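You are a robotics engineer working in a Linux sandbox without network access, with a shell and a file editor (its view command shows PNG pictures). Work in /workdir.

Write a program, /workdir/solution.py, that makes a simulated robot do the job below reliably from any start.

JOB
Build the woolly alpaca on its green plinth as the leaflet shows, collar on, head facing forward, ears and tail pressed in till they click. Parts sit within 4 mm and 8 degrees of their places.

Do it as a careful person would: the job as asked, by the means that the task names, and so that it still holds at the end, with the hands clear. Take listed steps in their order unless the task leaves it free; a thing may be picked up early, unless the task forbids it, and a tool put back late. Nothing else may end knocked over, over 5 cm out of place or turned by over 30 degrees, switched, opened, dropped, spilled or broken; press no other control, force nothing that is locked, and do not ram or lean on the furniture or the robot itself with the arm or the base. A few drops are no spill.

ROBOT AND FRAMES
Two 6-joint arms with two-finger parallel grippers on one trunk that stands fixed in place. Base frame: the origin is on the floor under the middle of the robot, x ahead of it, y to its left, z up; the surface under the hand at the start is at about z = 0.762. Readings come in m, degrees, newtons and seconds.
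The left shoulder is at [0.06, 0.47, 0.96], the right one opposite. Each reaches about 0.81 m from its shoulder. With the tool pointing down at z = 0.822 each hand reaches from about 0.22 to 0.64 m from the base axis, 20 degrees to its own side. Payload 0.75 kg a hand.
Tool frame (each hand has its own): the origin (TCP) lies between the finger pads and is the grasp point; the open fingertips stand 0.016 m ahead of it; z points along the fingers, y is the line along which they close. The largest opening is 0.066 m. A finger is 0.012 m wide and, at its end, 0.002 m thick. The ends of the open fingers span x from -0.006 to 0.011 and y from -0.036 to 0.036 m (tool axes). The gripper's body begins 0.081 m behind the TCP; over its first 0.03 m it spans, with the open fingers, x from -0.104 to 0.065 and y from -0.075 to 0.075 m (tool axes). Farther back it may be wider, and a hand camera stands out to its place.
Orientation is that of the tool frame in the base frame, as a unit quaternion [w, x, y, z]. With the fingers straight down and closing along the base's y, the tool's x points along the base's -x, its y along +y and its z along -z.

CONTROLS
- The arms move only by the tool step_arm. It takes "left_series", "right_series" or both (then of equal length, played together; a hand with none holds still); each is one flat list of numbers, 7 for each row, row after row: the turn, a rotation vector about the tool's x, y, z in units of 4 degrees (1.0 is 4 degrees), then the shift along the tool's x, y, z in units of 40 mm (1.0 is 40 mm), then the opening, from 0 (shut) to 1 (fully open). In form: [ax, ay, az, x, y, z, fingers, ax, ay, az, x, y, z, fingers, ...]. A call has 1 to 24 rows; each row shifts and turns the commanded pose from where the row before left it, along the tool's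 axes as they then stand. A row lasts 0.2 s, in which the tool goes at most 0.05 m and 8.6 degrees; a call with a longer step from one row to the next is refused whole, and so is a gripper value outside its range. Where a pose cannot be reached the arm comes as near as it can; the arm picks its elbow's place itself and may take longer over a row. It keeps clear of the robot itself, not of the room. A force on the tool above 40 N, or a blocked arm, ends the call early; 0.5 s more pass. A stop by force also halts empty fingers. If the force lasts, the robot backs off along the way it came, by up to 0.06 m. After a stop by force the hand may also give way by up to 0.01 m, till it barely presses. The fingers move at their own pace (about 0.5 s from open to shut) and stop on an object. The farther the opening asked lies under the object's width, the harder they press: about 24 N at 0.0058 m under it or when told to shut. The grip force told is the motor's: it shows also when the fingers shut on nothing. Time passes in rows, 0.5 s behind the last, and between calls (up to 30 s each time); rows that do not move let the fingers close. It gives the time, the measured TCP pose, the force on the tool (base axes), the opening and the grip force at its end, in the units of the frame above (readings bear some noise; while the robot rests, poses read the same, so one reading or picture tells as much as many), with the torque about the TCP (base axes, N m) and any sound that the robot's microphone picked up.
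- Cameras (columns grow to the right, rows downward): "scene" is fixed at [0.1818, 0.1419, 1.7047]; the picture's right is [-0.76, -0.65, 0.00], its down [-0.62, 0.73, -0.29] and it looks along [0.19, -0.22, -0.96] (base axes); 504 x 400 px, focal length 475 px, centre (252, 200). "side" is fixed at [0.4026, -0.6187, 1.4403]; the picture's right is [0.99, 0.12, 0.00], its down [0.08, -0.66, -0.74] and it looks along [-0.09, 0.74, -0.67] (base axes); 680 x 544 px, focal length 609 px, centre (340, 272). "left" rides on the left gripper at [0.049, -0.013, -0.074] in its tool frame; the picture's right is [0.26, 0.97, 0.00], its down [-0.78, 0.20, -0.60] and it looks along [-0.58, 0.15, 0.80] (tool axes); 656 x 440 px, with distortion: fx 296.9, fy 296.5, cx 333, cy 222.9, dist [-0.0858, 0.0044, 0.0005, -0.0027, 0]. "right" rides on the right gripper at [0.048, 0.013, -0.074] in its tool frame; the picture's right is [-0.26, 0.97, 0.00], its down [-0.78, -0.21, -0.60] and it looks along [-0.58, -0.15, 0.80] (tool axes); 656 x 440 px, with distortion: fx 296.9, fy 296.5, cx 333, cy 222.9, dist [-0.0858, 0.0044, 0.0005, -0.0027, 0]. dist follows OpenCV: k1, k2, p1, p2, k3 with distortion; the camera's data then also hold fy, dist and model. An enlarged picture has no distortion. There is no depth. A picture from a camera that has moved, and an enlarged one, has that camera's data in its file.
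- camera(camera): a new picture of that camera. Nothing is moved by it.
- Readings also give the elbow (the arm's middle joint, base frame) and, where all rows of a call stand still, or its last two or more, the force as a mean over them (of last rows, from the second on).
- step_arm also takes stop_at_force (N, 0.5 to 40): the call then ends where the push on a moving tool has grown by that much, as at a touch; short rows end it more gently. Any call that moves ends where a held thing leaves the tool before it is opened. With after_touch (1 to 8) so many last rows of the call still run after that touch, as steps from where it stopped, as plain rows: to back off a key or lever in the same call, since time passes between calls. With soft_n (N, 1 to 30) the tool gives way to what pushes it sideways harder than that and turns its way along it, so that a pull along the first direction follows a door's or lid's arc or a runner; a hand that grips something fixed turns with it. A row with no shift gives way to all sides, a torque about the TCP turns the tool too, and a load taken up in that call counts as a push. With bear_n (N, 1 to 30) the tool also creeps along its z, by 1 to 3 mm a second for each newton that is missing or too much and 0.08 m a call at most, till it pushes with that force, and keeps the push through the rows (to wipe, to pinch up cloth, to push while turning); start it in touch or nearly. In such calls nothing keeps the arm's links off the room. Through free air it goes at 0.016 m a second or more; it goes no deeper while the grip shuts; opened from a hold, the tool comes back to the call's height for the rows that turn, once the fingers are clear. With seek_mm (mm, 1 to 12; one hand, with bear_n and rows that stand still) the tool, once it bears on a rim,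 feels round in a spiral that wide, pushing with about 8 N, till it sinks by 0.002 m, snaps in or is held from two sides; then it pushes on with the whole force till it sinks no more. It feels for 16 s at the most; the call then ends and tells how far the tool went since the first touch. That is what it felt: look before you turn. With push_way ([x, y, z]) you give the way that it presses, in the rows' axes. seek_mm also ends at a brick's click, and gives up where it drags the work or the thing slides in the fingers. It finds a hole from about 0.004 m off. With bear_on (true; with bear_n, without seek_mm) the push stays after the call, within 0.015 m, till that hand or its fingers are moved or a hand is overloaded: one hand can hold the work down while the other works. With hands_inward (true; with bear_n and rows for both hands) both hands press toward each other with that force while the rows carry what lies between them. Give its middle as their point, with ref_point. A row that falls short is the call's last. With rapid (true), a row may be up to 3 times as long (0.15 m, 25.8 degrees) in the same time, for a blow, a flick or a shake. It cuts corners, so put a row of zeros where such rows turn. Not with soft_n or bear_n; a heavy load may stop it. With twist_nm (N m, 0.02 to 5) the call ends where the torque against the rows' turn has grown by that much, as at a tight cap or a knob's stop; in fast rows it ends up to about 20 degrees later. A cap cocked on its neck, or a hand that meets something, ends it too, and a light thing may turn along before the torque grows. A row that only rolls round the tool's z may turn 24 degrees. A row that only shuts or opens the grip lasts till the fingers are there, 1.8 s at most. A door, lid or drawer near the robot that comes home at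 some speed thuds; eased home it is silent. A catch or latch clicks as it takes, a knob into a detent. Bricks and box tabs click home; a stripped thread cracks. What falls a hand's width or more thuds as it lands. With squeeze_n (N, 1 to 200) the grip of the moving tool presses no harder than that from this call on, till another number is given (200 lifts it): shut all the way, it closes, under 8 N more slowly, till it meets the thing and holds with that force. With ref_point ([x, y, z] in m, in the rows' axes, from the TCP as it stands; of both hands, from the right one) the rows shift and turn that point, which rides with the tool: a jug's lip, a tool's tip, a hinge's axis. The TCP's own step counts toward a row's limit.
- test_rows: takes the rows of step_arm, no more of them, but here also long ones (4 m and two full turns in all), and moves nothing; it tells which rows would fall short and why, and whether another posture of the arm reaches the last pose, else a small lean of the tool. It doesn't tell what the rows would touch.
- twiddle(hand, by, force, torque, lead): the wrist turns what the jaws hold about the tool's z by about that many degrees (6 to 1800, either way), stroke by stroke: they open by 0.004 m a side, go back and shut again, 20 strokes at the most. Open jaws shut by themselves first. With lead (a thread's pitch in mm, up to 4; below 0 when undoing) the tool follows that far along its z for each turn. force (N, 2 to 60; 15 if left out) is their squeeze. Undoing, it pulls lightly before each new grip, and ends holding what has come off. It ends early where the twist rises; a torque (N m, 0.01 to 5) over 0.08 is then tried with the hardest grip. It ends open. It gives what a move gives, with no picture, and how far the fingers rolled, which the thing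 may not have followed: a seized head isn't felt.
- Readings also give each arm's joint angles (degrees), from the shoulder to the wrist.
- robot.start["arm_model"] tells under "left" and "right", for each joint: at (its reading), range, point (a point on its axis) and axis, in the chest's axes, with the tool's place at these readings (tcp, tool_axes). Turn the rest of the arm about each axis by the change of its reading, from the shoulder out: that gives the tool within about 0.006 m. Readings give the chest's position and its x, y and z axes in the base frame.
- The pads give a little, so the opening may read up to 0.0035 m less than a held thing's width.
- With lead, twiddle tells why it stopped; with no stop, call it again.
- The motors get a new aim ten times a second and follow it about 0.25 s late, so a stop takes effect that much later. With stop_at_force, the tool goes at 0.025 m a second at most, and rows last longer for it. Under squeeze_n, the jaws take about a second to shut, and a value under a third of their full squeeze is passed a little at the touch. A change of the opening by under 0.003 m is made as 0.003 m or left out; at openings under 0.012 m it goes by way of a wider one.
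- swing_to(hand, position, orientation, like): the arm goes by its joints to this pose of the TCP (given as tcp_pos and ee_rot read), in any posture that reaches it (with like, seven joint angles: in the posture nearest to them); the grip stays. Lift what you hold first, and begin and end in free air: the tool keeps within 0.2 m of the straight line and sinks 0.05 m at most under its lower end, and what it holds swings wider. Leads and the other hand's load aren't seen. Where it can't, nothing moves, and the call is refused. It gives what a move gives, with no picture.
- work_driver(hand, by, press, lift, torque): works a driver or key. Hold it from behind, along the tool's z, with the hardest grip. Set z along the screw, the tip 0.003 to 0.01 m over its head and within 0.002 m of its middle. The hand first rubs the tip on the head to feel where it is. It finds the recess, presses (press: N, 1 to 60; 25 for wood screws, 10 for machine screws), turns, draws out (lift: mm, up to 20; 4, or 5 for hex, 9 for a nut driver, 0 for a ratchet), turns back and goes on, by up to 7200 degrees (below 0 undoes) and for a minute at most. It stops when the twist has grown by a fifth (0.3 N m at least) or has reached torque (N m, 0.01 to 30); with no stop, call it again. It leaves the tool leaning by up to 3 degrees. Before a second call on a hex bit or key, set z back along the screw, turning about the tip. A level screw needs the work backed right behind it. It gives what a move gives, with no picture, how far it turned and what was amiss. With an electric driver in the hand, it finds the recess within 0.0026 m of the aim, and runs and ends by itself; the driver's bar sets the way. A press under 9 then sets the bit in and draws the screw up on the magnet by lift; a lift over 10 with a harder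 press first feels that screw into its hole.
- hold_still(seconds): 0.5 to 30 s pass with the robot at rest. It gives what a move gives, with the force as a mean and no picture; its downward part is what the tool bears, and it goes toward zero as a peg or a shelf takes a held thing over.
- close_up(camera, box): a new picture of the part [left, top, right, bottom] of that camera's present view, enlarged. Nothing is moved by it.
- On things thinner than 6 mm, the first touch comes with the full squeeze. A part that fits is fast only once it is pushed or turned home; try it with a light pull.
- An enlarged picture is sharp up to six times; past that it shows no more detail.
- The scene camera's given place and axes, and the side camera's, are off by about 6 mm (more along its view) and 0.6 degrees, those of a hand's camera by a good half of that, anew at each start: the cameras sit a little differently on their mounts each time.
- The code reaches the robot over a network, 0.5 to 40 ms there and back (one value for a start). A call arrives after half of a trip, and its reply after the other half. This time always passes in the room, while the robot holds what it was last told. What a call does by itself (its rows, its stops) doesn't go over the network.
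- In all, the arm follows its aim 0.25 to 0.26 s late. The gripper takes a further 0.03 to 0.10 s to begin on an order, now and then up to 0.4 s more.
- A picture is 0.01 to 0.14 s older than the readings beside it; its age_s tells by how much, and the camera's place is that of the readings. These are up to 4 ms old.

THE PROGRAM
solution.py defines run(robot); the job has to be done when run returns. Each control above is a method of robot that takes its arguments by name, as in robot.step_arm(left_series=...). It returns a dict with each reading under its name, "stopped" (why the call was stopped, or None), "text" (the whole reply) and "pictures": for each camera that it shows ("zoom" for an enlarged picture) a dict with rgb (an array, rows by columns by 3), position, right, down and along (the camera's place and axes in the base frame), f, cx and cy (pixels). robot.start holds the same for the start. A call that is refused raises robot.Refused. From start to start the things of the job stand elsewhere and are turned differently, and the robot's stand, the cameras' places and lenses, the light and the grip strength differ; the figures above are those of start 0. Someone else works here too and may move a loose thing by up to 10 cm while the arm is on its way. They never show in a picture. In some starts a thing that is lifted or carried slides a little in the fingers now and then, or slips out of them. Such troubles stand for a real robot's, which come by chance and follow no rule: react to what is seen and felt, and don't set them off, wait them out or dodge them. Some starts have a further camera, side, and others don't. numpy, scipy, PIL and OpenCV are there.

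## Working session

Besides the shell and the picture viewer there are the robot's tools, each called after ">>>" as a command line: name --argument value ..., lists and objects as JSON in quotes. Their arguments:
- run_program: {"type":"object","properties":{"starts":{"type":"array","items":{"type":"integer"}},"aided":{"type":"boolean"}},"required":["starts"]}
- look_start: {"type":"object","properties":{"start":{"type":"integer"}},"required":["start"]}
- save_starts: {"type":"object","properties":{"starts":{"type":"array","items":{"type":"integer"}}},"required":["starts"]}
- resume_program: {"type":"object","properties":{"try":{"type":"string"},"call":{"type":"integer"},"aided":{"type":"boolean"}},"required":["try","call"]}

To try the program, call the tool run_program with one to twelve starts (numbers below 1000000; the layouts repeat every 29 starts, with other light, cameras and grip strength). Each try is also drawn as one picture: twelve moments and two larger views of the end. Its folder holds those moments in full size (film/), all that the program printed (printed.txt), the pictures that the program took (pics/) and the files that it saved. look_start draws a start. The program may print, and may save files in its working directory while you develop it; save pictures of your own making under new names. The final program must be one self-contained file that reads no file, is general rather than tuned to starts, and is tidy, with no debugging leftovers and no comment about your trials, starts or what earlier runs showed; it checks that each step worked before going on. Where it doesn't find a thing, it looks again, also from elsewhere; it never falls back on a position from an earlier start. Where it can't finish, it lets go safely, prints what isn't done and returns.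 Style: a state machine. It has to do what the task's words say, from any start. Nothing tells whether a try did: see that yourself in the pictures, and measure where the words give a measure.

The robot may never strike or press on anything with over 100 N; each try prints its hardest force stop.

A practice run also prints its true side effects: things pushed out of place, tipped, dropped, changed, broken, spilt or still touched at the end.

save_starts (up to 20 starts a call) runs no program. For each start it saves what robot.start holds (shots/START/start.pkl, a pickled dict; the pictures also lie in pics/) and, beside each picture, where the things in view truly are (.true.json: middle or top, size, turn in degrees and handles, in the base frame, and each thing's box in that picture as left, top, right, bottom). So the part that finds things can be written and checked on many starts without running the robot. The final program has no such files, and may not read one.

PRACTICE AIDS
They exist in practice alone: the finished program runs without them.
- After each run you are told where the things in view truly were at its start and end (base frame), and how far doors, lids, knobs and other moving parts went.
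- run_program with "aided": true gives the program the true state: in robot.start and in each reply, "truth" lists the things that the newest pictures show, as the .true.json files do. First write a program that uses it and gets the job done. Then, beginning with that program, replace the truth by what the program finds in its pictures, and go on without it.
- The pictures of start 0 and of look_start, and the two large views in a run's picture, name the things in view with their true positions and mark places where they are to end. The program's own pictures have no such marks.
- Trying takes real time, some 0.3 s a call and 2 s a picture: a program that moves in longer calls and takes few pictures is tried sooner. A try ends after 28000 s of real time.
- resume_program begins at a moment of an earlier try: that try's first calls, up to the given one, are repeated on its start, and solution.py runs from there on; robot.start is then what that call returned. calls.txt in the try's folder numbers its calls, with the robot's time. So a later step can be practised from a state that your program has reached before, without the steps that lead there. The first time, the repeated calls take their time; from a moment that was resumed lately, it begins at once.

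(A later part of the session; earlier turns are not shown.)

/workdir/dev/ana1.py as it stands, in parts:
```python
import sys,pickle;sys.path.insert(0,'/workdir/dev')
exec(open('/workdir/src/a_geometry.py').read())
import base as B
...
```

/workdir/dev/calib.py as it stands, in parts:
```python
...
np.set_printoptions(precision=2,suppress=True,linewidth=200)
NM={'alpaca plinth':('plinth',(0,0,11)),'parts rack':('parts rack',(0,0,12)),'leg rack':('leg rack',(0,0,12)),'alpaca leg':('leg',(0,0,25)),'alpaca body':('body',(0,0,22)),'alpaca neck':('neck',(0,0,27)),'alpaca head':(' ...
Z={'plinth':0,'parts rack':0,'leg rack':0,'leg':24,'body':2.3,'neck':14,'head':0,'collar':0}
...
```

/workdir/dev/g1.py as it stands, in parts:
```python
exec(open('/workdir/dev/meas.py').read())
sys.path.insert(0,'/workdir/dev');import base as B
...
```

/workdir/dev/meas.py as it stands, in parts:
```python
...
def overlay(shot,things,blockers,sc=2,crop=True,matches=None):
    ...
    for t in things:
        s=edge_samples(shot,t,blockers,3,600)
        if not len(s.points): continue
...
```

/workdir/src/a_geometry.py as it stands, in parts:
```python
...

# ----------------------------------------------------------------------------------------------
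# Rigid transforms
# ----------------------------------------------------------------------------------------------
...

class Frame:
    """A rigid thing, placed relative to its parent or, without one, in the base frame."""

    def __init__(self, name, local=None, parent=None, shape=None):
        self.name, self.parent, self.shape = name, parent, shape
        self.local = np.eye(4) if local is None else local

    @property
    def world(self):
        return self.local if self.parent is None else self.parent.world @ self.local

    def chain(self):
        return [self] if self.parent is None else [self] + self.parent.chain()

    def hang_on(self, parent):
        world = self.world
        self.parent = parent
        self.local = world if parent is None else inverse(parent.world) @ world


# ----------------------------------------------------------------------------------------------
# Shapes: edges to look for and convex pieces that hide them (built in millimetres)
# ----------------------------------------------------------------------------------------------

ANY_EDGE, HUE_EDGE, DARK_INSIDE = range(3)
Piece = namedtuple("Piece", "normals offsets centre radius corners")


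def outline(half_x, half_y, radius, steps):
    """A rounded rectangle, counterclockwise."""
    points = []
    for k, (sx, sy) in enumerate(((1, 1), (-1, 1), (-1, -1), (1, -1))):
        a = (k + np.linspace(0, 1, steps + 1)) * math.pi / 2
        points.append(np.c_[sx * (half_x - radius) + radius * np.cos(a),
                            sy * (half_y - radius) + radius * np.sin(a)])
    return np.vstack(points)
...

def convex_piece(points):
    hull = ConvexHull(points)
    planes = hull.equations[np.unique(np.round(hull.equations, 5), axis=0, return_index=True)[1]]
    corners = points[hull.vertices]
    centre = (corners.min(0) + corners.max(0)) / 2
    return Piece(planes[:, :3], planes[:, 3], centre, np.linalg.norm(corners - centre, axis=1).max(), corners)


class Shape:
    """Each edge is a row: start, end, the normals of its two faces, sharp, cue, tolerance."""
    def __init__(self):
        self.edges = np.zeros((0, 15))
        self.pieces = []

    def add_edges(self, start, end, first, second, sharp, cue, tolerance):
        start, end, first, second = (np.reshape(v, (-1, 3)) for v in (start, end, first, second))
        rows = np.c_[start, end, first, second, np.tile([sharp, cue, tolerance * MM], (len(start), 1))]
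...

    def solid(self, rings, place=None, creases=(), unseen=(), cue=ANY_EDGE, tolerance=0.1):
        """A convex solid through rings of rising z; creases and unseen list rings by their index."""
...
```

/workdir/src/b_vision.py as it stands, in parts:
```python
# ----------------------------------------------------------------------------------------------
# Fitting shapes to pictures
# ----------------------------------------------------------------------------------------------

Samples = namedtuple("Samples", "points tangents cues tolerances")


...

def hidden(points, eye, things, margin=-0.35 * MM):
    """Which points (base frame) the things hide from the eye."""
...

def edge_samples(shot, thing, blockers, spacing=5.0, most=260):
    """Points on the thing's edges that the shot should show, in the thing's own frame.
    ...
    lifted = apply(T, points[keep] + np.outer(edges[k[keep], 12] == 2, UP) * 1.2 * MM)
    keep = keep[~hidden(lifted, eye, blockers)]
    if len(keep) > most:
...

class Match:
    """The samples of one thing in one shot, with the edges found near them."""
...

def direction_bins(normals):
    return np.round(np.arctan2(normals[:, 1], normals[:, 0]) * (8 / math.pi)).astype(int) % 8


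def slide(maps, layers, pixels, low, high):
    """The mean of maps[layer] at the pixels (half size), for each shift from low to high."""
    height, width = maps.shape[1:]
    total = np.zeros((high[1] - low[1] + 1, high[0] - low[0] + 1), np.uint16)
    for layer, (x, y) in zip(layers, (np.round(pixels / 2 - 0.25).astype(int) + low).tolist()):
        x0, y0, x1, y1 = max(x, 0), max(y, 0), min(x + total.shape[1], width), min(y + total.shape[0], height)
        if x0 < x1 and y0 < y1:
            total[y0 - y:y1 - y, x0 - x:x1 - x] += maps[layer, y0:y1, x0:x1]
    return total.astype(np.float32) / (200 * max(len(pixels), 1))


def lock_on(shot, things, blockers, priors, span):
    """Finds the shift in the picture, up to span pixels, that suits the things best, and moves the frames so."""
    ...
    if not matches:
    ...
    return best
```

View /workdir/m.png

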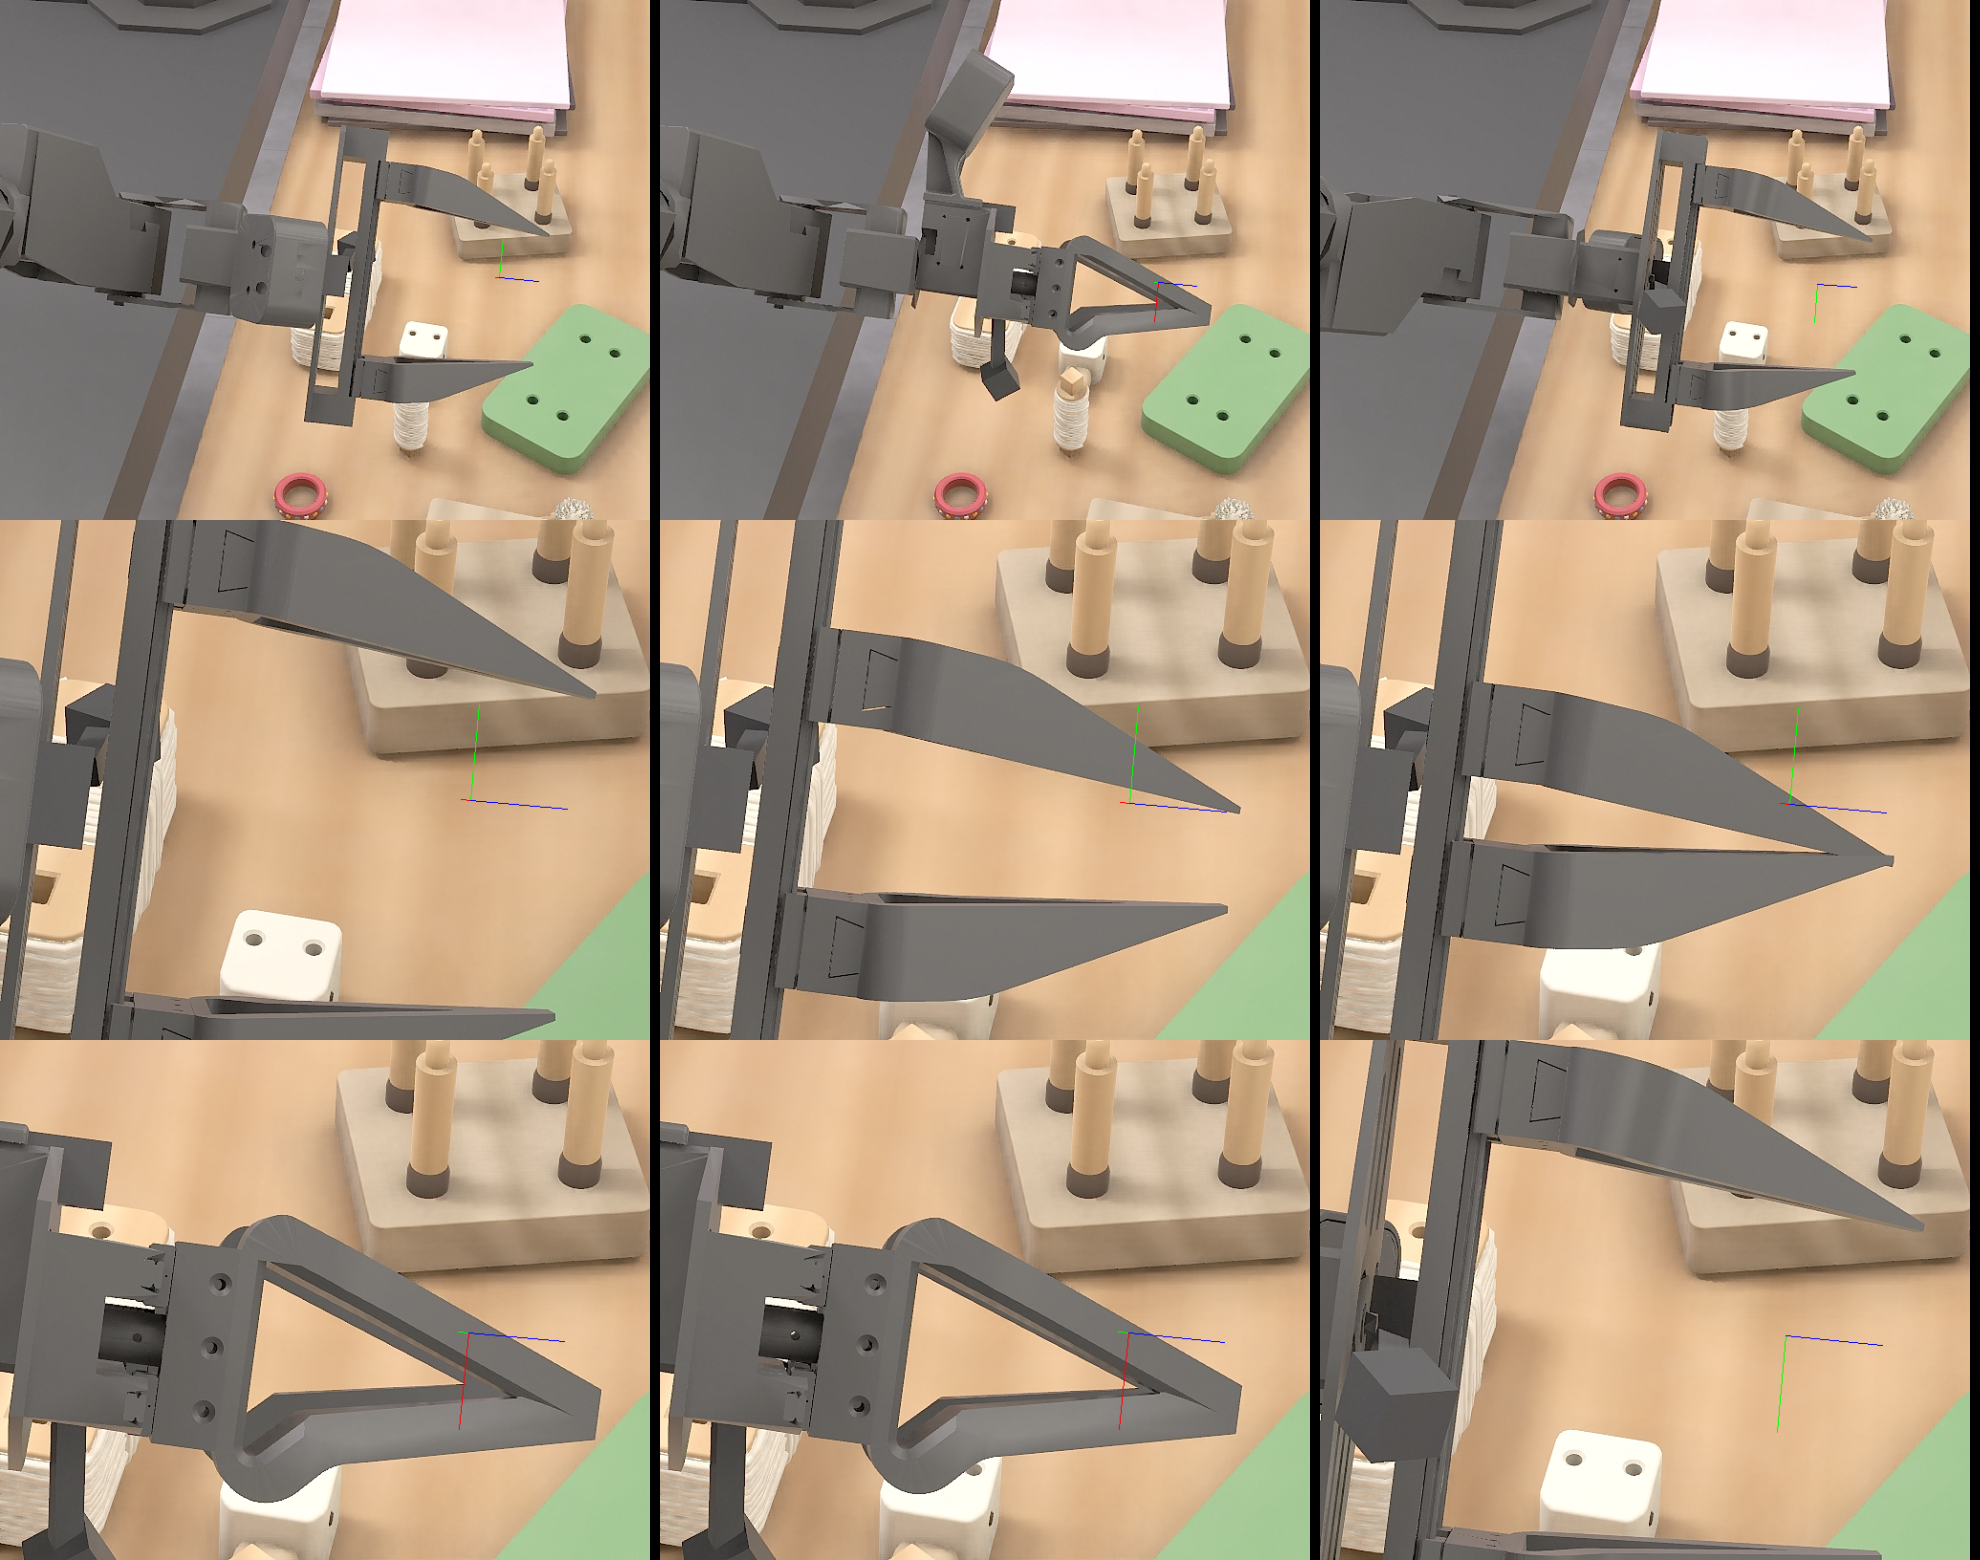

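```bash
cd /workdir; mkdir -p old; cp -r src old/src0; python3 - <<'EOF'
s=open('src/a_geometry.py').read()
a=s.index('class Frame:');b=s.index('# ----------------------------------------------------------------------------------------------\n# Shapes')
s=s[:a]+'''class Frame:
    """A rigid thing, placed relative to its parent or, without one, in the base frame."""

    def __init__(self, name, local=None, parent=None, shape=None):
        self.name, self.parent, self.shape = name, parent, shape
        self.local = np.eye(4) if local is None else local

    @property
    def world(self):
        return self.local if self.parent is None else self.parent.world @ self.local

    def chain(self):
        return [self] if self.parent is None else [self] + self.parent.chain()

    def hang_on(self, parent):
        world = self.world
        self.parent = parent
        self.local = world if parent is None else inverse(parent.world) @ world

    def state(self):
        return self.local

    def displace(self, state, change):
        self.local = nudged(state, change)

    def lever(self, point):
        """The twist about the point, in base axes, that each of this frame's six unknowns makes."""
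        axes = np.eye(3) if self.parent is None else self.parent.world[:3, :3]
        matrix = np.zeros((6, 6))
        matrix[:3, :3] = matrix[3:, 3:] = axes
        matrix[:3, 3:] = skew(self.world[:3, 3] - point) @ axes
        return matrix


'''+s[b:]
s=s.replace('Piece = namedtuple("Piece", "normals offsets centre radius corners")','Piece = namedtuple("Piece", "normals offsets centre radius facets")')
a=s.index('def convex_piece');b=s.index('class Shape:')
s=s[:a]+'''def convex_piece(points):
    hull = ConvexHull(points)
    planes = hull.equations[np.unique(np.round(hull.equations, 5), axis=0, return_index=True)[1]]
    centre = (points.min(0) + points.max(0)) / 2
    return Piece(planes[:, :3], planes[:, 3], centre, np.linalg.norm(points - centre, axis=1).max(),
                 points[hull.simplices])


'''+s[b:]
s=s.replace('''        self.pieces = []

    def add_edges''','''        self.pieces = []
        self.clouds = {}

    def add_edges''')
s=s.replace('''    def solid(self, rings''','''    def boxes(self, *slices):
        """A convex piece through slices (z, low x, high x, low y, high y)."""
        corners = [(x, y, z) for z, *span in slices for x in span[:2] for y in span[2:]]
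        self.pieces.append(convex_piece(np.array(corners, float) * MM))
        return self

    def cloud(self, spacing):
        """Points all over the surface, about spacing millimetres apart, the outermost preferred."""
        if spacing not in self.clouds:
            found = []
            for piece in self.pieces:
                points = []
                for facet in piece.facets:
                    steps = 1 + int(2 * np.ptp(facet, axis=0).max() / (spacing * MM))
                    shares = np.array([(i, j, steps - i - j) for i in range(steps + 1) for j in range(steps + 1 - i)])
                    points.append(shares @ facet / steps)
                points = np.vstack(points)
                points = points[np.argsort(-np.linalg.norm(points - piece.centre, axis=1))]
                cells = np.floor((points - piece.centre) / (spacing * MM))
                found.append(points[np.unique(cells, axis=0, return_index=True)[1]])
            self.clouds[spacing] = np.vstack(found)
        return self.clouds[spacing]

    def solid(self, rings''')
s+='''

class Solids:
    """The convex pieces of some things, where these stand now."""

    def __init__(self, things):
        self.planes, spheres = [], []
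        for thing in things:
            T = thing.world
            for piece in thing.shape.pieces:
                normals = T[:3, :3] @ piece.normals.T
                self.planes.append((normals, piece.offsets - T[:3, 3] @ normals))
                spheres.append((*apply(T, piece.centre), piece.radius))
        spheres = np.reshape(spheres, (-1, 4))
        self.centres, self.radii = spheres[:, :3], spheres[:, 3]

    def hide(self, points, eye, margin=-0.35 * MM):
        """Which points cannot be seen from the eye."""
        out = np.zeros(len(points), bool)
        rays, centres = points - eye, self.centres - eye
        lengths = np.linalg.norm(rays, axis=1)[:, None]
        along = rays @ centres.T / lengths
        nearest = np.clip(along, 0, lengths)
        crossed = (centres ** 2).sum(1) + nearest * (nearest - 2 * along) < (self.radii + abs(margin)) ** 2
        for k in np.nonzero(crossed.any(0))[0]:
            near = np.nonzero(crossed[:, k] & ~out)[0]
            normals, offsets = self.planes[k]
            rate = rays[near] @ normals
            cut = (margin - offsets - eye @ normals) / np.where(np.abs(rate) < 1e-12, 1e-12, rate)
            enter = np.where(rate < 0, cut, 0).max(1, initial=0)
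            leave = np.where(rate >= 0, cut, 1).min(1, initial=1)
            out[near[enter < leave]] = True
        return out

    def distances(self, points, horizon):
        """How far, at least, each point is from every piece; no more than the horizon."""
        out = np.full(len(points), horizon)
        gaps = np.maximum(np.maximum(points.min(0) - self.centres, self.centres - points.max(0)), 0)
        close = np.nonzero(np.linalg.norm(gaps, axis=1) < self.radii + horizon)[0]
        centres = self.centres[close]
        within = ((points ** 2).sum(1)[:, None] - 2 * points @ centres.T
                  < (self.radii[close] + horizon) ** 2 - (centres ** 2).sum(1))
        for k in np.nonzero(within.any(0))[0]:
            near = np.nonzero(within[:, k])[0]
            normals, offsets = self.planes[close[k]]
            out[near] = np.minimum(out[near], (points[near] @ normals + offsets).max(1))
        return out
'''
open('src/a_geometry.py','w').write(s)

s=open('src/b_vision.py').read()
a=s.index('def hidden(');b=s.index('def edge_samples')
s=s[:a]+s[b:]
s=s.replace('def edge_samples(shot, thing, blockers, spacing=5.0, most=260)','def edge_samples(shot, thing, solids, spacing=5.0, most=220)').replace('~hidden(lifted, eye, blockers)','~solids.hide(lifted, eye)')
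a=s.index('class Match:')
s=s[:a]+'''def direction_bins(normals):
    return np.round(np.arctan2(normals[:, 1], normals[:, 0]) * (8 / math.pi)).astype(int) % 8


def slide(maps, layers, pixels, low, high):
    """The mean of maps[layer] at the pixels (half size), for each shift from low to high."""
    height, width = maps.shape[1:]
    total = np.zeros((high[1] - low[1] + 1, high[0] - low[0] + 1), np.uint16)
    for layer, (x, y) in zip(layers, (np.round(pixels / 2 - 0.25).astype(int) + low).tolist()):
        x0, y0, x1, y1 = max(x, 0), max(y, 0), min(x + total.shape[1], width), min(y + total.shape[0], height)
        if x0 < x1 and y0 < y1:
            total[y0 - y:y1 - y, x0 - x:x1 - x] += maps[layer, y0:y1, x0:x1]
    return total.astype(np.float32) / (200 * max(len(pixels), 1))


class Match:
    """The samples of one thing in one shot, with the edges found near them."""

    def __init__(self, shot, thing, solids):
        self.shot, self.thing = shot, thing
        self.samples = edge_samples(shot, thing, solids)
        self.count = len(self.samples.points)
        T = thing.world
        self.pixels, depth, self.normals = shot.normals(apply(T, self.samples.points),
                                                        self.samples.tangents @ T[:3, :3].T)
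        self.sigma = np.hypot(0.4, self.samples.tolerances * shot.focal[0] / np.maximum(depth, 0.02))
        self.offsets = self.merits = None
        self.agree, self.blur = 0.0, 0.5

    def search(self, reach):
        self.offsets, self.merits = edge_candidates(self.shot, self.pixels, self.normals, self.samples.cues, reach)

    def jacobian(self):
        """How far each sample has moved across its edge, and how it moves with a twist of the thing."""
        T, C = self.thing.world, self.shot.camera.world
        points = apply(T, self.samples.points)
        pixels, depth = self.shot.project(points)
        across = self.normals @ C[:3, :2].T
        slant = np.einsum("ij,ij->i", across, points - C[:3, 3]) / depth
        gradient = (across - slant[:, None] * C[:3, 2]) * (self.shot.focal[0] / depth)[:, None]
        moved = np.einsum("ij,ij->i", pixels - self.pixels, self.normals)
        return moved, np.hstack([gradient, np.cross(points - T[:3, 3], gradient)])

    def pull(self):
        """Information and gradient for a twist of the thing; each sample is drawn to the edges near it."""
        moved, jacobian = self.jacobian()
        gaps = self.offsets - moved[:, None]
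        draw = self.merits * np.exp(-0.5 * (gaps / np.hypot(1.5 * self.sigma, self.blur)[:, None]) ** 2)
        total = draw.sum(1)
        self.agree = float(np.mean(np.minimum(total / 0.3, 1)))
        weights = 0.3 / (total + 0.08) / (self.sigma ** 2 + 0.25 * self.blur ** 2)
        information = jacobian.T @ (jacobian * (weights * total)[:, None])
        soften = np.linalg.inv(np.eye(6) + information @ SHAPE_ERROR)
        return soften @ information, soften @ (jacobian.T @ (weights * (draw * gaps).sum(1)))


class Belief:
    """The joint uncertainty of all frames whose place is estimated."""

    def __init__(self):
        self.slots, self.covariance = {}, np.zeros((0, 0))

    def restart(self, frame, covariance):
        if frame not in self.slots:
            self.slots[frame] = np.arange(6) + len(self.covariance)
            self.covariance = np.pad(self.covariance, (0, 6))
        self.fade(frame, 0.0, covariance)

    def fade(self, frame, keep, covariance):
        """Keeps that share of the frame's error, and adds a new one."""
        slot = self.slots[frame]
        self.covariance[slot] *= keep
        self.covariance[:, slot] *= keep
        self.covariance[np.ix_(slot, slot)] += covariance

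    def loosen(self, frame, covariance):
        self.fade(frame, 1.0, covariance)


class Fit:
    """Moves things and cameras, as far as the belief lets them, till the things' edges lie on the shots'.

    It ends by keep(), which the belief learns from, or by undo()."""

    def __init__(self, belief, shots, things, blockers, only=None):
        self.belief, self.shots, self.things, self.blockers = belief, shots, things, blockers
        chains = [f for leaf in things + [s.camera for s in shots] for f in leaf.chain()]
        self.frames = only or [f for f in dict.fromkeys(chains) if f in belief.slots]
        self.states = [f.state() for f in self.frames]
        self.slots = np.concatenate([belief.slots[f] for f in self.frames])
        self.prior = belief.covariance[np.ix_(self.slots, self.slots)]
        self.change = np.zeros(len(self.slots))
        self.information, self.drive = np.zeros_like(self.prior), np.zeros_like(self.change)
        self.matches = []

    def jump(self, change):
        self.change = change
        for k, (frame, state) in enumerate(zip(self.frames, self.states)):
            frame.displace(state, change[6 * k:6 * k + 6])

    def sample(self):
        solids = Solids(self.blockers)
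        self.matches = [m for m in (Match(s, t, solids) for s in self.shots for t in self.things) if m.count >= 5]
        for match in self.matches:
            moved, moving, origin = match.thing.chain(), match.shot.camera.chain(), match.thing.world[:3, 3]
            signs = [(f in moved) - (f in moving) for f in self.frames]
            match.lever = np.hstack([sign * f.lever(origin) if sign else np.zeros((6, 6))
                                     for f, sign in zip(self.frames, signs)])

    def step(self, gain=1.0):
        self.information = np.zeros_like(self.prior)
        gradient = np.zeros_like(self.change)
        for match in self.matches:
            information, pull = match.pull()
            self.information += gain * match.lever.T @ information @ match.lever
            gradient += gain * match.lever.T @ pull
        self.drive = np.linalg.solve(np.eye(len(gradient)) + self.information @ self.prior,
                                     gradient + self.information @ self.change)
        self.jump(self.prior @ self.drive)

    def doubt(self, match):
        """How far, in pixels, the match's edges may be from where the belief had them."""
        jacobian = match.jacobian()[1]
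        return math.sqrt(np.mean(np.sum(jacobian @ (match.lever @ self.prior @ match.lever.T) * jacobian, axis=1)))

    def lock_on(self, span):
        """Takes up the common shift in the first shot, up to span pixels, that suits the things best."""
        self.sample()
        self.matches = [m for m in self.matches if m.shot is self.shots[0]]
        if not self.matches:
            return self
        pixels, normals = np.vstack([m.pixels for m in self.matches]), np.vstack([m.normals for m in self.matches])
        some, half = slice(None, None, 1 + len(pixels) // 300), int(span / 2) + 1
        score = slide(self.shots[0].edge_maps, direction_bins(normals[some]), pixels[some], (-half,) * 2, (half,) * 2)
        steps = np.arange(-half, half + 1) / half
        shift = 2.0 * (np.array(cv2.minMaxLoc(score * (1 - 0.15 * np.add.outer(steps ** 2, steps ** 2)))[3]) - half)
        for match in self.matches:
            match.offsets, match.merits, match.blur = (match.normals @ shift)[:, None], np.ones((match.count, 1)), 1e3
        self.step(1e5)
        return self

    def run(self, widest=9.0):
        """Draws in from blurs of at most widest pixels."""
        self.sample()
        blurs = {(m.shot, m.thing): min(max(self.doubt(m), 1.5), widest) for m in self.matches}
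        while True:
            last = max(blurs.values(), default=0) <= 2.0
            for match in self.matches:
                match.blur = blurs.get((match.shot, match.thing), 1.5)
                match.search(int(2 * match.blur + 2))
            for _ in range(4 if last else 3):
                self.step()
                for match in self.matches:
                    match.blur = max(0.68 * match.blur, 0.5)
            if last:
                return self
            blurs = {key: max(0.36 * blur, 1.5) for key, blur in blurs.items()}
            self.sample()

    def seen(self, thing=None):
        return sum(m.count for m in self.matches if thing in (None, m.thing))

    def agreement(self, thing=None):
        return sum(m.agree * m.count for m in self.matches if thing in (None, m.thing)) / (self.seen(thing) + 3)

    def strain(self):
        """The squared distance from the belief, in standard deviations."""
        return float(self.change @ self.drive)

    def undo(self):
        self.jump(np.zeros_like(self.change))

    def keep(self):
        belief = self.belief
        shared = belief.covariance[:, self.slots]
        change = shared @ self.drive
        for frame, slot in belief.slots.items():
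            if frame not in self.frames:
                frame.displace(frame.state(), change[slot])
        gain = np.linalg.solve(np.eye(len(self.slots)) + self.information @ self.prior, self.information)
        covariance = belief.covariance - shared @ gain @ shared.T
        belief.covariance = (covariance + covariance.T) / 2
'''
s=s.replace('Samples = namedtuple("Samples", "points tangents cues tolerances")','Samples = namedtuple("Samples", "points tangents cues tolerances")\nSHAPE_ERROR = spread(0.12, 0.2)')
open('src/b_vision.py','w').write(s)
EOF
cat > src/d_arm.py <<'EOF'


# ----------------------------------------------------------------------------------------------
# The arms
# ----------------------------------------------------------------------------------------------

UPPER_ARM, FOREARM, WRIST_TO_TCP = np.array([0.05955, 0.0, 0.3]), 0.3, 0.1997
LOWEST = np.radians([-175, -104, 2, -175, -105, -175])
HIGHEST = np.radians([175, 70, 178, 175, 126, 175])
DOWN = np.diag([-1.0, 1.0, -1.0])
FULL_OPENING = 0.066
FINGERTIP = np.array([3.5, 0.0, 16.0]) * MM

# Friction and weight keep a joint this far above its command while it turns up, and down.
LAG_RISING = np.radians([-0.08, 0.3, 0.2, -0.1, -0.05, -0.1])
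LAG_FALLING = np.radians([0.08, 1.6, 0.85, 0.1, 0.15, 0.1])
STIFFNESS = np.array([43.0, 265.0, 227.0, 78.0, 37.0, 10.4])
UNMODELLED = spread(0.5, 0.13)


def finger_shapes(side):
    slices = [(16, -1.5, 8.7, 0, 1.6), (-30, -22.5, 16, 3.7, 24), (-47, -30, 25.5, 5, 27), (-69, -22, 16, 6, 26)]
    slices = [(z, x0, x1, side * y0, side * y1) for z, x0, x1, y0, y1 in slices]
    return Shape().boxes(*slices[:2]), Shape().boxes(*slices[1:])


def palm_shape(side):
    blocks = [(-94, -69, -22, 16, -76, 76), (-200, -90, -36, 24, -30, 30), (-140, -92, -120, -66, -23, 23),
              (-140, -116, -66, -36, -20, 20), (-100, -78, 16, 62, 13 * side - 13, 13 * side + 13)]
    shape = Shape()
    for low, high, *span in blocks:
        shape.boxes((low, *span), (high, *span))
    return shape


FINGER_SHAPES = {side: finger_shapes(side) for side in (1, -1)}
FOREARM_SHAPE = Shape().boxes((-25, -25, 25, -38, 38), (150, -25, 25, -38, 38)).boxes(
    (150, -36, 36, -40, 40), (322, -36, 36, -40, 40))
UPPER_ARM_SHAPE = Shape().boxes((0, -25, 25, -50, 50), (310, -25, 70, -45, 45))


class Linkage(Frame):
    """From an arm's shoulder to its TCP. Its unknowns are the errors of the six joint readings."""

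    def __init__(self, side, shoulder):
        super().__init__("linkage", parent=shoulder)
        self.side, self.reading, self.errors = side, np.zeros(6), np.zeros(6)

    def links(self, angles):
        """The upper arm's, forearm's and TCP's poses from the shoulder, and the joints' axes."""
        a, b, c, d, e, f = angles
        upper = rot_z(self.side * a) @ rot_y(b)
        fore = upper @ rot_y(c)
        rolled = fore @ rot_z(self.side * d)
        tool = rolled @ rot_y(e) @ rot_z(self.side * f)
        elbow = upper @ UPPER_ARM
        tcp = elbow + FOREARM * fore[:, 2] + WRIST_TO_TCP * tool[:, 2]
        axes = self.side * UP, upper[:, 1], upper[:, 1], self.side * fore[:, 2], rolled[:, 1], self.side * tool[:, 2]
        return pose(upper), pose(rolled, elbow), pose(tool, tcp), np.array(axes)

    def tcp(self, angles):
        return self.links(angles)[2]

    def jacobian(self, angles):
        """The TCP's twist for each joint, in the shoulder's axes."""
        _, fore, tool, axes = self.links(angles)
        pivots = np.array([(0, 0, 0), (0, 0, 0), fore[:3, 3]] + [tool[:3, 3] - WRIST_TO_TCP * tool[:3, 2]] * 3)
        return np.vstack([np.cross(axes, tool[:3, 3] - pivots).T, axes.T])

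    def solutions(self, T):
        """The joint angles, elbow up, that put the TCP at T from the shoulder."""
        wrist = T[:3, 3] - WRIST_TO_TCP * T[:3, 2]
        upper, kink = norm(UPPER_ARM), math.atan2(UPPER_ARM[0], UPPER_ARM[2])
        cosine = (wrist @ wrist - upper ** 2 - FOREARM ** 2) / (2 * upper * FOREARM)
        if abs(cosine) > 1:
            return []
        bend, waist = math.acos(cosine), heading(wrist)
        lean = (math.atan2(math.hypot(wrist[0], wrist[1]), wrist[2]) - kink
                - math.atan2(FOREARM * math.sin(bend), upper + FOREARM * cosine))
        M = (rot_z(waist) @ rot_y(lean + bend + kink)).T @ T[:3, :3]
        pitch = math.atan2(math.hypot(M[0, 2], M[1, 2]), M[2, 2])
        return [np.array([self.side * waist, lean, bend + kink, self.side * math.atan2(k * M[1, 2], k * M[0, 2]),
                          k * pitch, self.side * math.atan2(k * M[2, 1], -k * M[2, 0])]) for k in (1, -1)]

    def state(self):
        return self.errors

    def displace(self, state, change):
        self.errors = state + change
        self.local = self.tcp(self.reading + self.errors)

    def lever(self, point):
        return super().lever(point) @ self.jacobian(self.reading + self.errors)


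def camera_pose(picture):
    left, _, right = np.linalg.svd(np.array([picture["right"], picture["down"], picture["along"]]).T)
    return pose(left @ right, picture["position"])


class Arm:
    """One arm: where it truly is, what it was told, and how to get it somewhere despite its friction."""

    def __init__(self, robot, hand, belief):
        self.robot, self.hand, self.belief = robot, hand, belief
        side = 1 if hand == "right" else -1
        self.origin = np.array([0.06, -0.47 * side, 0.96])
        self.shoulder = Frame("shoulder", pose(p=self.origin))
        self.linkage = Linkage(side, self.shoulder)
        self.tool = Frame("tool", parent=self.linkage, shape=palm_shape(side))
        self.fingers = [Frame("finger", parent=self.tool, shape=s) for k in (1, -1) for s in FINGER_SHAPES[k]]
        self.upper = Frame("upper arm", parent=self.shoulder, shape=UPPER_ARM_SHAPE)
        self.fore = Frame("forearm", parent=self.shoulder, shape=FOREARM_SHAPE)
        self.limbs = [self.tool, self.upper, self.fore] + self.fingers
        belief.restart(self.shoulder, spread(2.5, (0.35, 0.35, 0.05)))
        belief.restart(self.linkage, np.diag(np.radians([1.2, 0.7, 0.7, 2.2, 1.4, 1.8]) ** 2))
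        belief.restart(self.tool, UNMODELLED)
        self.width = self.opening = FULL_OPENING
        self.force, self.held = np.zeros(3), None
        self.read(robot.start)
        self.command = self.angles
        self.lens = {k: v for k, v in robot.start["pictures"][hand].items() if k != "rgb"}
        self.size = robot.start["pictures"][hand]["rgb"].shape[1::-1]
        self.mount = inverse(self.told_pose(self.angles)) @ camera_pose(self.lens)
        self.camera = Frame(hand, self.mount, self.tool)
        along = np.concatenate([self.mount[:3, 2] * 5 * MM, np.zeros(3)])
        belief.restart(self.camera, spread(2.5, 0.4) + np.outer(along, along))

    @property
    def angles(self):
        return self.linkage.reading

    def told_pose(self, angles):
        return shifted(self.linkage.tcp(angles), self.origin)

    def pose_at(self, angles):
        """Where the tool truly is when the joints read these angles."""
        return self.shoulder.local @ self.linkage.tcp(angles + self.linkage.errors) @ self.tool.local

    def postures(self, T):
        """The readings, within the joints' ranges, that put the tool truly at T."""
        local = inverse(self.shoulder.local) @ T @ inverse(self.tool.local)
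        found = [q - self.linkage.errors for q in self.linkage.solutions(local)]
        return [q for q in found if (q > LOWEST + 2.5 * DEG).all() and (q < HIGHEST - 2.5 * DEG).all()]

    def posture_near(self, T, angles):
        """The readings for T that continue from the angles, or None."""
        found = [q for q in self.postures(T) if np.abs(q - angles).max() < 70 * DEG]
        return min(found, key=lambda q: norm(q - angles), default=None)

    def refine(self, angles, twist):
        """Rounded angles, made to agree with a finer reading of the TCP's position or pose."""
        jacobian = self.linkage.jacobian(angles)[:len(twist)]
        noise = np.diag(np.array([0.05 * MM] * 3 + [0.02 * DEG] * 3)[:len(twist)] / (0.05 * DEG)) ** 2
        return angles + jacobian.T @ np.linalg.solve(jacobian @ jacobian.T + noise, twist)

    def take_angles(self, angles):
        keep = math.exp(-norm(angles - self.angles) / (50 * DEG))
        self.belief.fade(self.tool, keep, (1.005 - keep ** 2) * UNMODELLED)
        self.tool.local = nudged(np.eye(4), keep * twist_between(np.eye(4), self.tool.local))
        self.linkage.reading = angles
        self.linkage.displace(self.linkage.errors, 0)
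        self.upper.local, self.fore.local = self.linkage.links(angles + self.linkage.errors)[:2]

    def read(self, reply):
        angles = np.radians(np.delete(reply[self.hand + "_joint angles"], 2))
        self.take_angles(self.refine(angles, np.array(reply[self.hand + "_tcp_pos"]) - self.told_pose(angles)[:3, 3]))
        self.width, self.force = reply[self.hand + "_gripper_width"], np.array(reply[self.hand + "_ft_force"])
        for finger, side in zip(self.fingers, (1, 1, -1, -1)):
            finger.local = pose(p=(0, side * self.width / 2, 0))

    def read_picture(self, picture):
        told = camera_pose(picture) @ inverse(self.mount)
        self.take_angles(self.refine(self.angles, twist_between(self.told_pose(self.angles), told)))

    def send(self, commands, **options):
        """Plays the joint commands, one a row; gives the last reply."""
        poses = [self.linkage.tcp(q) for q in [self.command] + commands]
        rows = [[*(rot_log(A[:3, :3].T @ B[:3, :3]) / (4 * DEG)), *(A[:3, :3].T @ (B[:3, 3] - A[:3, 3]) / 0.04),
                 self.opening / FULL_OPENING] for A, B in zip(poses, poses[1:])]
        for k in range(0, len(rows), 24):
            series = [float(v) for row in rows[k:k + 24] for v in row]
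            reply = self.robot.step_arm(**{self.hand + "_series": series}, **options)
            self.command = commands[min(k + 24, len(rows)) - 1]
            self.read(reply)
            if reply["stopped"]:
                self.command = self.angles - (LAG_RISING + LAG_FALLING) / 2
                break
        return reply

    def pace(self, corners, speed):
        """Commands along the corners, speed metres a row at the most, easing off toward the end."""
        corners = [self.command] + corners
        dense = np.vstack([np.linspace(a, b, 2 + int(np.abs(b - a).max() / (4 * DEG)))[:-1]
                           for a, b in zip(corners, corners[1:])] + [corners[-1]])
        poses = [self.linkage.tcp(q) for q in dense]
        twists = np.array([twist_between(A, B) for A, B in zip(poses, poses[1:])])
        effort = np.max([np.linalg.norm(twists[:, :3], axis=1) / speed,
                         np.linalg.norm(twists[:, 3:], axis=1) / (7.6 * DEG),
                         np.abs(np.diff(dense, axis=0)).max(1) / (10 * DEG)], axis=0)
        marks = np.concatenate([[0], np.cumsum(effort + 1e-9)])
        steps = [1.0] if marks[-1] < 1.0 else [0.6] + [1.0] * max(math.ceil(marks[-1] - 1.65), 0) + [0.7, 0.35]
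        when = np.cumsum(steps) * marks[-1] / sum(steps)
        return list(np.array([np.interp(when, marks, column) for column in dense.T]).T)

    def follow(self, path, speed=0.044):
        """Goes through the readings of the path, leading each joint by its lag."""
        corners, before, lag = [], self.angles, self.angles - self.command
        for target in path:
            rising, falling = target - before > 0.1 * DEG, target - before < -0.1 * DEG
            lag = np.where(rising, LAG_RISING - 0.15 * DEG * (np.arange(6) == 1), np.where(falling, LAG_FALLING, lag))
            corners += [before - lag, target - lag]
            before = target
        return self.send(self.pace(corners, speed))

    def nudge(self, target, push=0.0):
        """One corrective move toward the readings: a joint that has to turn is led across its slack first."""
        step, lag = target - self.angles, self.angles - self.command
        least = np.radians([0.03, 0.05, 0.05, 0.25, 0.15, 0.25])
        lag = np.where(step > least, np.minimum(lag, LAG_RISING + 0.05 * DEG), lag)
        lag = np.where(step < -least, np.maximum(lag, LAG_FALLING - 0.15 * (LAG_FALLING - LAG_RISING)), lag)
        return self.send(self.pace([target - lag + push], 0.02))

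    def grip(self, opening):
        self.opening = min(opening, FULL_OPENING)
        return self.send([self.command])
EOF
cat > build.py <<'EOF'
import glob,sys
src=''.join(open(f).read() for f in sorted(glob.glob('/workdir/src/*.py')))
open('/workdir/dev/lib.py','w').write(src)
if len(sys.argv)>1 and sys.argv[1]=='final': open('/workdir/solution.py','w').write(src)
elif len(sys.argv)>1: open('/workdir/solution.py','w').write(src+'\n\n'+''.join(open(f'/workdir/dev/{n}.py').read() for n in sys.argv[1:]))
EOF
python3 build.py; sed -i "s#^for f in ('a_geometry','b_vision'): exec.*#exec(compile(''.join(open(f).read() for f in sorted(glob.glob('/workdir/src/*.py'))),'/workdir/dev/lib.py','exec'))#; s#s=edge_samples(shot,t,blockers,3,600)#s=edge_samples(shot,t,Solids(blockers),3,600)#" dev/meas.py
cat > dev/t1.py <<'EOF'
exec(open('/workdir/dev/meas.py').read())
import time
NM={'alpaca plinth':('plinth',(0,0,11)),'parts rack':('parts rack',(0,0,12)),'leg rack':('leg rack',(0,0,12)),'alpaca leg':('leg',(0,0,25)),'alpaca body':('body',(0,0,22)),'alpaca neck':('neck',(0,0,27)),'alpaca head':('head',(10,0,16)),'beaded collar':('collar',(0,0,5.5))}
Z={'plinth':0,'parts rack':0,'leg rack':0,'leg':24,'body':2.3,'neck':14,'head':0,'collar':0}
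U=np.repeat([MM,DEG],3);ims=[]
for run in ('010_start0','010_start4'):
    L=load(run);bel=Belief();tr={};things=[]
    for l in L[:10]:
        for t in l[2].get('truth',[]): tr[t['name'],tuple(t['centre'])]=t
    for t in tr.values():
        if t['name'] in NM:
            n,c=NM[t['name']];R=rot_z(t['yaw']*DEG);p=np.array(t['centre'])-R@np.array(c)*MM;p[2]=TABLE_Z+Z[n]*MM
            things.append(Frame(n,pose(R,p),None,SHAPES[n]));bel.restart(things[-1],spread((1,1,.1),(.1,.1,1) if n!='leg' else (1,1,1)))
    cam=Frame('scene',camT(L[4][2]['pictures']['zoom']));bel.restart(cam,spread(8,.7));shots=[Shot(l[2]['pictures']['zoom'],cam) for l in L[4:10]]
    t=time.time();f=Fit(bel,shots[1:]+shots[:1],things,things).lock_on(50).run(4);f.keep();print(f.agreement(),time.time()-t)
    class R: start=L[0][2]
    arms={h:Arm(R,h,bel) for h in HANDS};n={h:0 for h in HANDS}
    for l in L[10:]:
        if 'left_tcp_pos' in l[2]:
            for a in arms.values(): a.read(l[2])
        if l[0]=='camera':
            h=l[1]['camera'];n[h]+=1
            if n[h]>12: continue
            a=arms[h];p=l[2]['pictures'][h];a.read_picture(p);s=Shot(p,a.camera);C0=a.camera.world;t=time.time()
            f=Fit(bel,[s],things,things+a.fingers);f.sample();d=np.mean([f.doubt(m) for m in f.matches])
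            if d>3: f.lock_on(min(3*d,45))
            f.run(5);ag=f.agreement();f.keep()
            print(h,'%.1f %.2f %.1f %.2fs'%(d,ag,f.strain(),time.time()-t),twist_between(C0,a.camera.world)/U,'mount',twist_between(a.mount,a.camera.local)/U,np.sqrt(np.diag(bel.covariance))[bel.slots[a.camera]][:3]/MM)
            if n[h]==12:
                im=overlay(s,things,things+a.fingers,1.5,False)
                for fi in a.fingers:
                    for u in s.project(apply(fi.world,fi.shape.cloud(3)))[0]: cv2.circle(im,tuple(((u+.5)*1.5).astype(int)),1,(0,0,255),-1)
                ims.append(im)
sheet(ims,2,984,660)
EOF
python3 dev/t1.py
```

```text
0.9010088800321507 0.12845373153686523
right 16.8 0.81 5.5 0.07s [ 0.82 -7.87  1.54  0.47  2.48 -0.45] mount [ 1.75 -0.97 -1.83 -0.18  0.04 -0.02] [2.62 2.42 3.5 ]
right 3.0 0.79 3.6 0.06s [ 0.01  1.15 -0.4   0.24  0.13  0.17] mount [ 2.66 -1.77 -0.35 -0.32  0.05  0.02] [1.67 2.2  1.66]
right 1.6 0.83 2.0 0.04s [-0.58 -0.57 -0.71  0.09  0.03 -0.  ] mount [ 2.49 -0.61 -0.11 -0.3  -0.03 -0.01] [0.99 1.26 1.55]
right 1.6 0.87 1.5 0.04s [-0.69  0.24  0.49 -0.03  0.07 -0.07] mount [ 2.12 -0.86  0.29 -0.32 -0.14  0.  ] [0.69 0.97 1.39]
right 2.1 0.81 4.6 0.04s [ 0.35  1.38  0.88 -0.26  0.05  0.11] mount [ 2.58 -0.26  0.14 -0.22 -0.24 -0.  ] [0.56 0.63 1.09]
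right 1.9 0.82 4.3 0.03s [-0.4   0.05 -0.51 -0.36 -0.04  0.1 ] mount [ 2.72 -0.32  0.55 -0.19 -0.37 -0.  ] [0.41 0.53 0.94]
right 1.5 0.77 10.2 0.04s [ 0.29 -0.44  0.15 -0.25  0.37 -0.19] mount [ 2.74 -0.38  0.89 -0.24 -0.34  0.01] [0.38 0.5  0.81]
right 1.5 0.83 1.6 0.02s [ 0.29 -0.2   0.06  0.06 -0.1   0.05] mount [ 2.75 -0.41  0.93 -0.24 -0.35  0.01] [0.36 0.5  0.79]
right 1.2 0.74 3.7 0.04s [ 0.92 -0.2   0.    0.11 -0.04  0.1 ] mount [ 2.96 -0.43  1.3  -0.23 -0.38  0.01] [0.34 0.48 0.71]
right 1.3 0.88 1.5 0.02s [ 0.57  0.09  0.08 -0.01  0.04 -0.06] mount [ 2.92 -0.35  1.35 -0.22 -0.38  0.  ] [0.32 0.47 0.7 ]
right 1.3 0.84 1.6 0.02s [ 0.2  -0.1   0.33 -0.01 -0.   -0.08] mount [ 2.92 -0.36  1.28 -0.22 -0.37  0.01] [0.31 0.46 0.68]
right 0.9 0.79 2.2 0.03s [-0.45  0.32  0.26 -0.01 -0.06  0.07] mount [ 3.02 -0.35  1.34 -0.23 -0.38  0.  ] [0.3  0.45 0.67]
left 21.0 0.89 2.3 0.05s [ 1.6  -0.37  1.66  1.65 -2.16 -1.6 ] mount [-0.86  0.17  0.08 -0.06  0.07  0.05] [2.58 2.39 3.75]
left 4.6 0.86 3.6 0.07s [-2.13  1.52 -0.3   0.   -0.04 -0.44] mount [-0.52  0.6  -2.14  0.13 -0.08  0.03] [2.13 1.79 2.38]
left 5.4 0.87 2.5 0.07s [-3.2  -3.49  0.22 -0.01  0.24 -0.01] mount [ 1.53  2.09 -2.78  0.06 -0.1  -0.02] [0.72 0.67 2.17]
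left 1.6 0.90 0.6 0.02s [ 0.07  0.07  0.58  0.07 -0.01  0.04] mount [ 1.5   2.29 -2.6   0.07 -0.07 -0.02] [0.65 0.61 1.76]
left 1.2 0.85 0.8 0.03s [ 0.23 -0.22 -0.01  0.03 -0.02  0.05] mount [ 1.53  2.24 -2.49  0.08 -0.09 -0.02] [0.53 0.57 1.65]
left 1.3 0.87 0.6 0.03s [-0.05  0.01 -0.09 -0.05  0.01  0.02] mount [ 1.54  2.23 -2.48  0.08 -0.09 -0.02] [0.49 0.52 1.3 ]
left 1.0 0.88 0.7 0.02s [ 0.31  0.3   0.04 -0.04  0.07 -0.06] mount [ 1.63  2.24 -2.48  0.09 -0.11 -0.02] [0.45 0.5  1.18]
left 0.9 0.84 0.9 0.03s [-0.29  0.16  0.09  0.02 -0.05  0.05] mount [ 1.61  2.19 -2.37  0.09 -0.11 -0.02] [0.39 0.49 0.99]
left 1.1 0.86 1.1 0.03s [-0.   -0.06  0.16 -0.04 -0.07  0.03] mount [ 1.65  2.17 -2.49  0.1  -0.1  -0.02] [0.35 0.45 0.93]
left 1.1 0.86 2.2 0.02s [-0.6   0.5  -0.43 -0.04 -0.04  0.03] mount [ 1.69  2.06 -2.28  0.09 -0.1  -0.01] [0.32 0.45 0.9 ]
left 1.1 0.77 1.6 0.03s [-0.39 -0.17  0.34 -0.08 -0.03 -0.01] mount [ 1.76  2.06 -2.58  0.1  -0.11 -0.01] [0.31 0.43 0.79]
left 1.0 0.86 0.8 0.02s [ 0.26 -0.2  -0.1   0.05 -0.   -0.05] mount [ 1.8   2.08 -2.6   0.11 -0.11 -0.01] [0.28 0.41 0.75]
0.9171804685506689 0.13169217109680176
right 16.7 0.80 7.5 0.06s [ 2.95 10.83 -2.18 -0.24 -1.62 -0.8 ] mount [-3.98  0.63  3.43  0.18  0.04  0.05] [2.6  2.42 3.49]
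right 8.1 0.86 6.0 0.06s [-6.98  1.14 -0.84 -0.32 -0.19  0.02] mount [-7.51 -0.29  3.7  -0.09  0.06  0.08] [1.13 0.87 3.13]
right 1.7 0.86 1.7 0.03s [-0.48  0.07 -0.02  0.06 -0.01  0.11] mount [-7.98 -0.25  4.98 -0.05  0.05  0.07] [0.76 0.73 2.01]
right 2.1 0.81 3.3 0.04s [-0.45  1.14  0.18  0.15  0.05 -0.02] mount [-7.85  0.18  5.74 -0.07  0.01  0.08] [0.51 0.59 1.43]
right 1.0 0.83 1.1 0.03s [-0.04 -0.14  0.02  0.03  0.07 -0.01] mount [-7.83  0.14  5.83 -0.08  0.01  0.08] [0.5  0.58 1.3 ]
right 1.2 0.84 1.9 0.03s [ 0.24  0.84  0.04  0.06 -0.02  0.02] mount [-7.79  0.16  5.14 -0.08  0.01  0.08] [0.46 0.55 1.06]
right 1.4 0.90 2.8 0.04s [ 0.18 -0.1  -0.65 -0.02 -0.14  0.02] mount [-7.74  0.17  4.99 -0.1   0.04  0.08] [0.42 0.5  0.96]
right 1.4 0.83 2.0 0.02s [ 0.6   0.56  0.01 -0.01  0.06 -0.03] mount [-7.8   0.42  4.86 -0.09  0.05  0.08] [0.38 0.43 0.93]
right 1.6 0.86 3.5 0.03s [-0.   -0.16  0.3   0.14  0.31  0.02] mount [-7.85  0.38  4.73 -0.07  0.12  0.08] [0.31 0.41 0.84]
right 1.2 0.74 8.1 0.03s [-0.59 -0.42 -0.09 -0.27 -0.24  0.22] mount [-7.84  0.33  4.52 -0.07  0.1   0.07] [0.3  0.4  0.74]
right 1.0 0.86 1.7 0.03s [ 0.03  0.32 -0.36  0.07 -0.01 -0.05] mount [-7.84  0.31  4.63 -0.07  0.11  0.07] [0.29 0.39 0.72]
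right 1.2 0.79 0.6 0.03s [-0.19 -0.16  0.15 -0.01 -0.01  0.02] mount [-7.81  0.29  4.66 -0.07  0.11  0.07] [0.28 0.38 0.69]
left 18.4 0.86 2.5 0.06s [-4.73 -1.96 -1.82 -0.19  0.59 -0.41] mount [-0.8  -0.49  0.82 -0.02 -0.    0.02] [3.13 2.23 3.52]
left 6.7 0.87 3.3 0.06s [ 7.03  1.27  0.1  -0.07 -0.    0.01] mount [-4.28  1.18  3.71  0.06  0.05  0.04] [0.72 0.91 2.76]
left 1.5 0.86 1.3 0.04s [ 0.54  0.29 -0.08 -0.06  0.02 -0.08] mount [-4.5   1.16  3.86  0.08  0.09  0.04] [0.58 0.88 2.38]
left 1.4 0.84 2.1 0.04s [ 0.27  0.29 -0.22  0.03  0.12  0.09] mount [-4.43  1.05  3.23  0.12  0.09  0.05] [0.5  0.84 2.22]
left 1.2 0.87 2.2 0.02s [ 0.48 -0.56 -0.52 -0.03  0.01 -0.13] mount [-4.57  0.59  1.82  0.14  0.1   0.06] [0.47 0.72 1.84]
left 2.2 0.80 2.6 0.04s [ 0.58 -0.17  0.85  0.08  0.1   0.1 ] mount [-4.75  0.75  2.5   0.14  0.15  0.06] [0.44 0.63 1.33]
left 1.4 0.83 1.9 0.03s [ 0.97  0.2  -0.09  0.08  0.04  0.04] mount [-4.77  0.36  2.03  0.13  0.14  0.07] [0.36 0.52 1.03]
left 1.1 0.87 1.2 0.03s [ 0.32 -0.03 -0.18 -0.04 -0.   -0.08] mount [-4.81  0.33  1.93  0.13  0.14  0.07] [0.35 0.49 0.95]
left 1.0 0.87 1.1 0.03s [ 0.06  0.16  0.08 -0.   -0.04 -0.05] mount [-4.79  0.33  1.94  0.12  0.14  0.08] [0.34 0.47 0.94]
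left 0.9 0.82 2.1 0.03s [ 0.42  0.03 -0.16 -0.13  0.04 -0.01] mount [-4.74  0.35  1.81  0.12  0.13  0.08] [0.33 0.46 0.89]
left 1.1 0.84 1.1 0.03s [ 0.26  0.12  0.22  0.01 -0.02 -0.01] mount [-4.72  0.26  1.65  0.12  0.14  0.08] [0.3  0.43 0.83]
left 1.1 0.87 1.3 0.04s [-0.09 -0.18  0.27  0.04 -0.06  0.05] mount [-4.75  0.27  1.65  0.11  0.14  0.08] [0.29 0.42 0.82]
```

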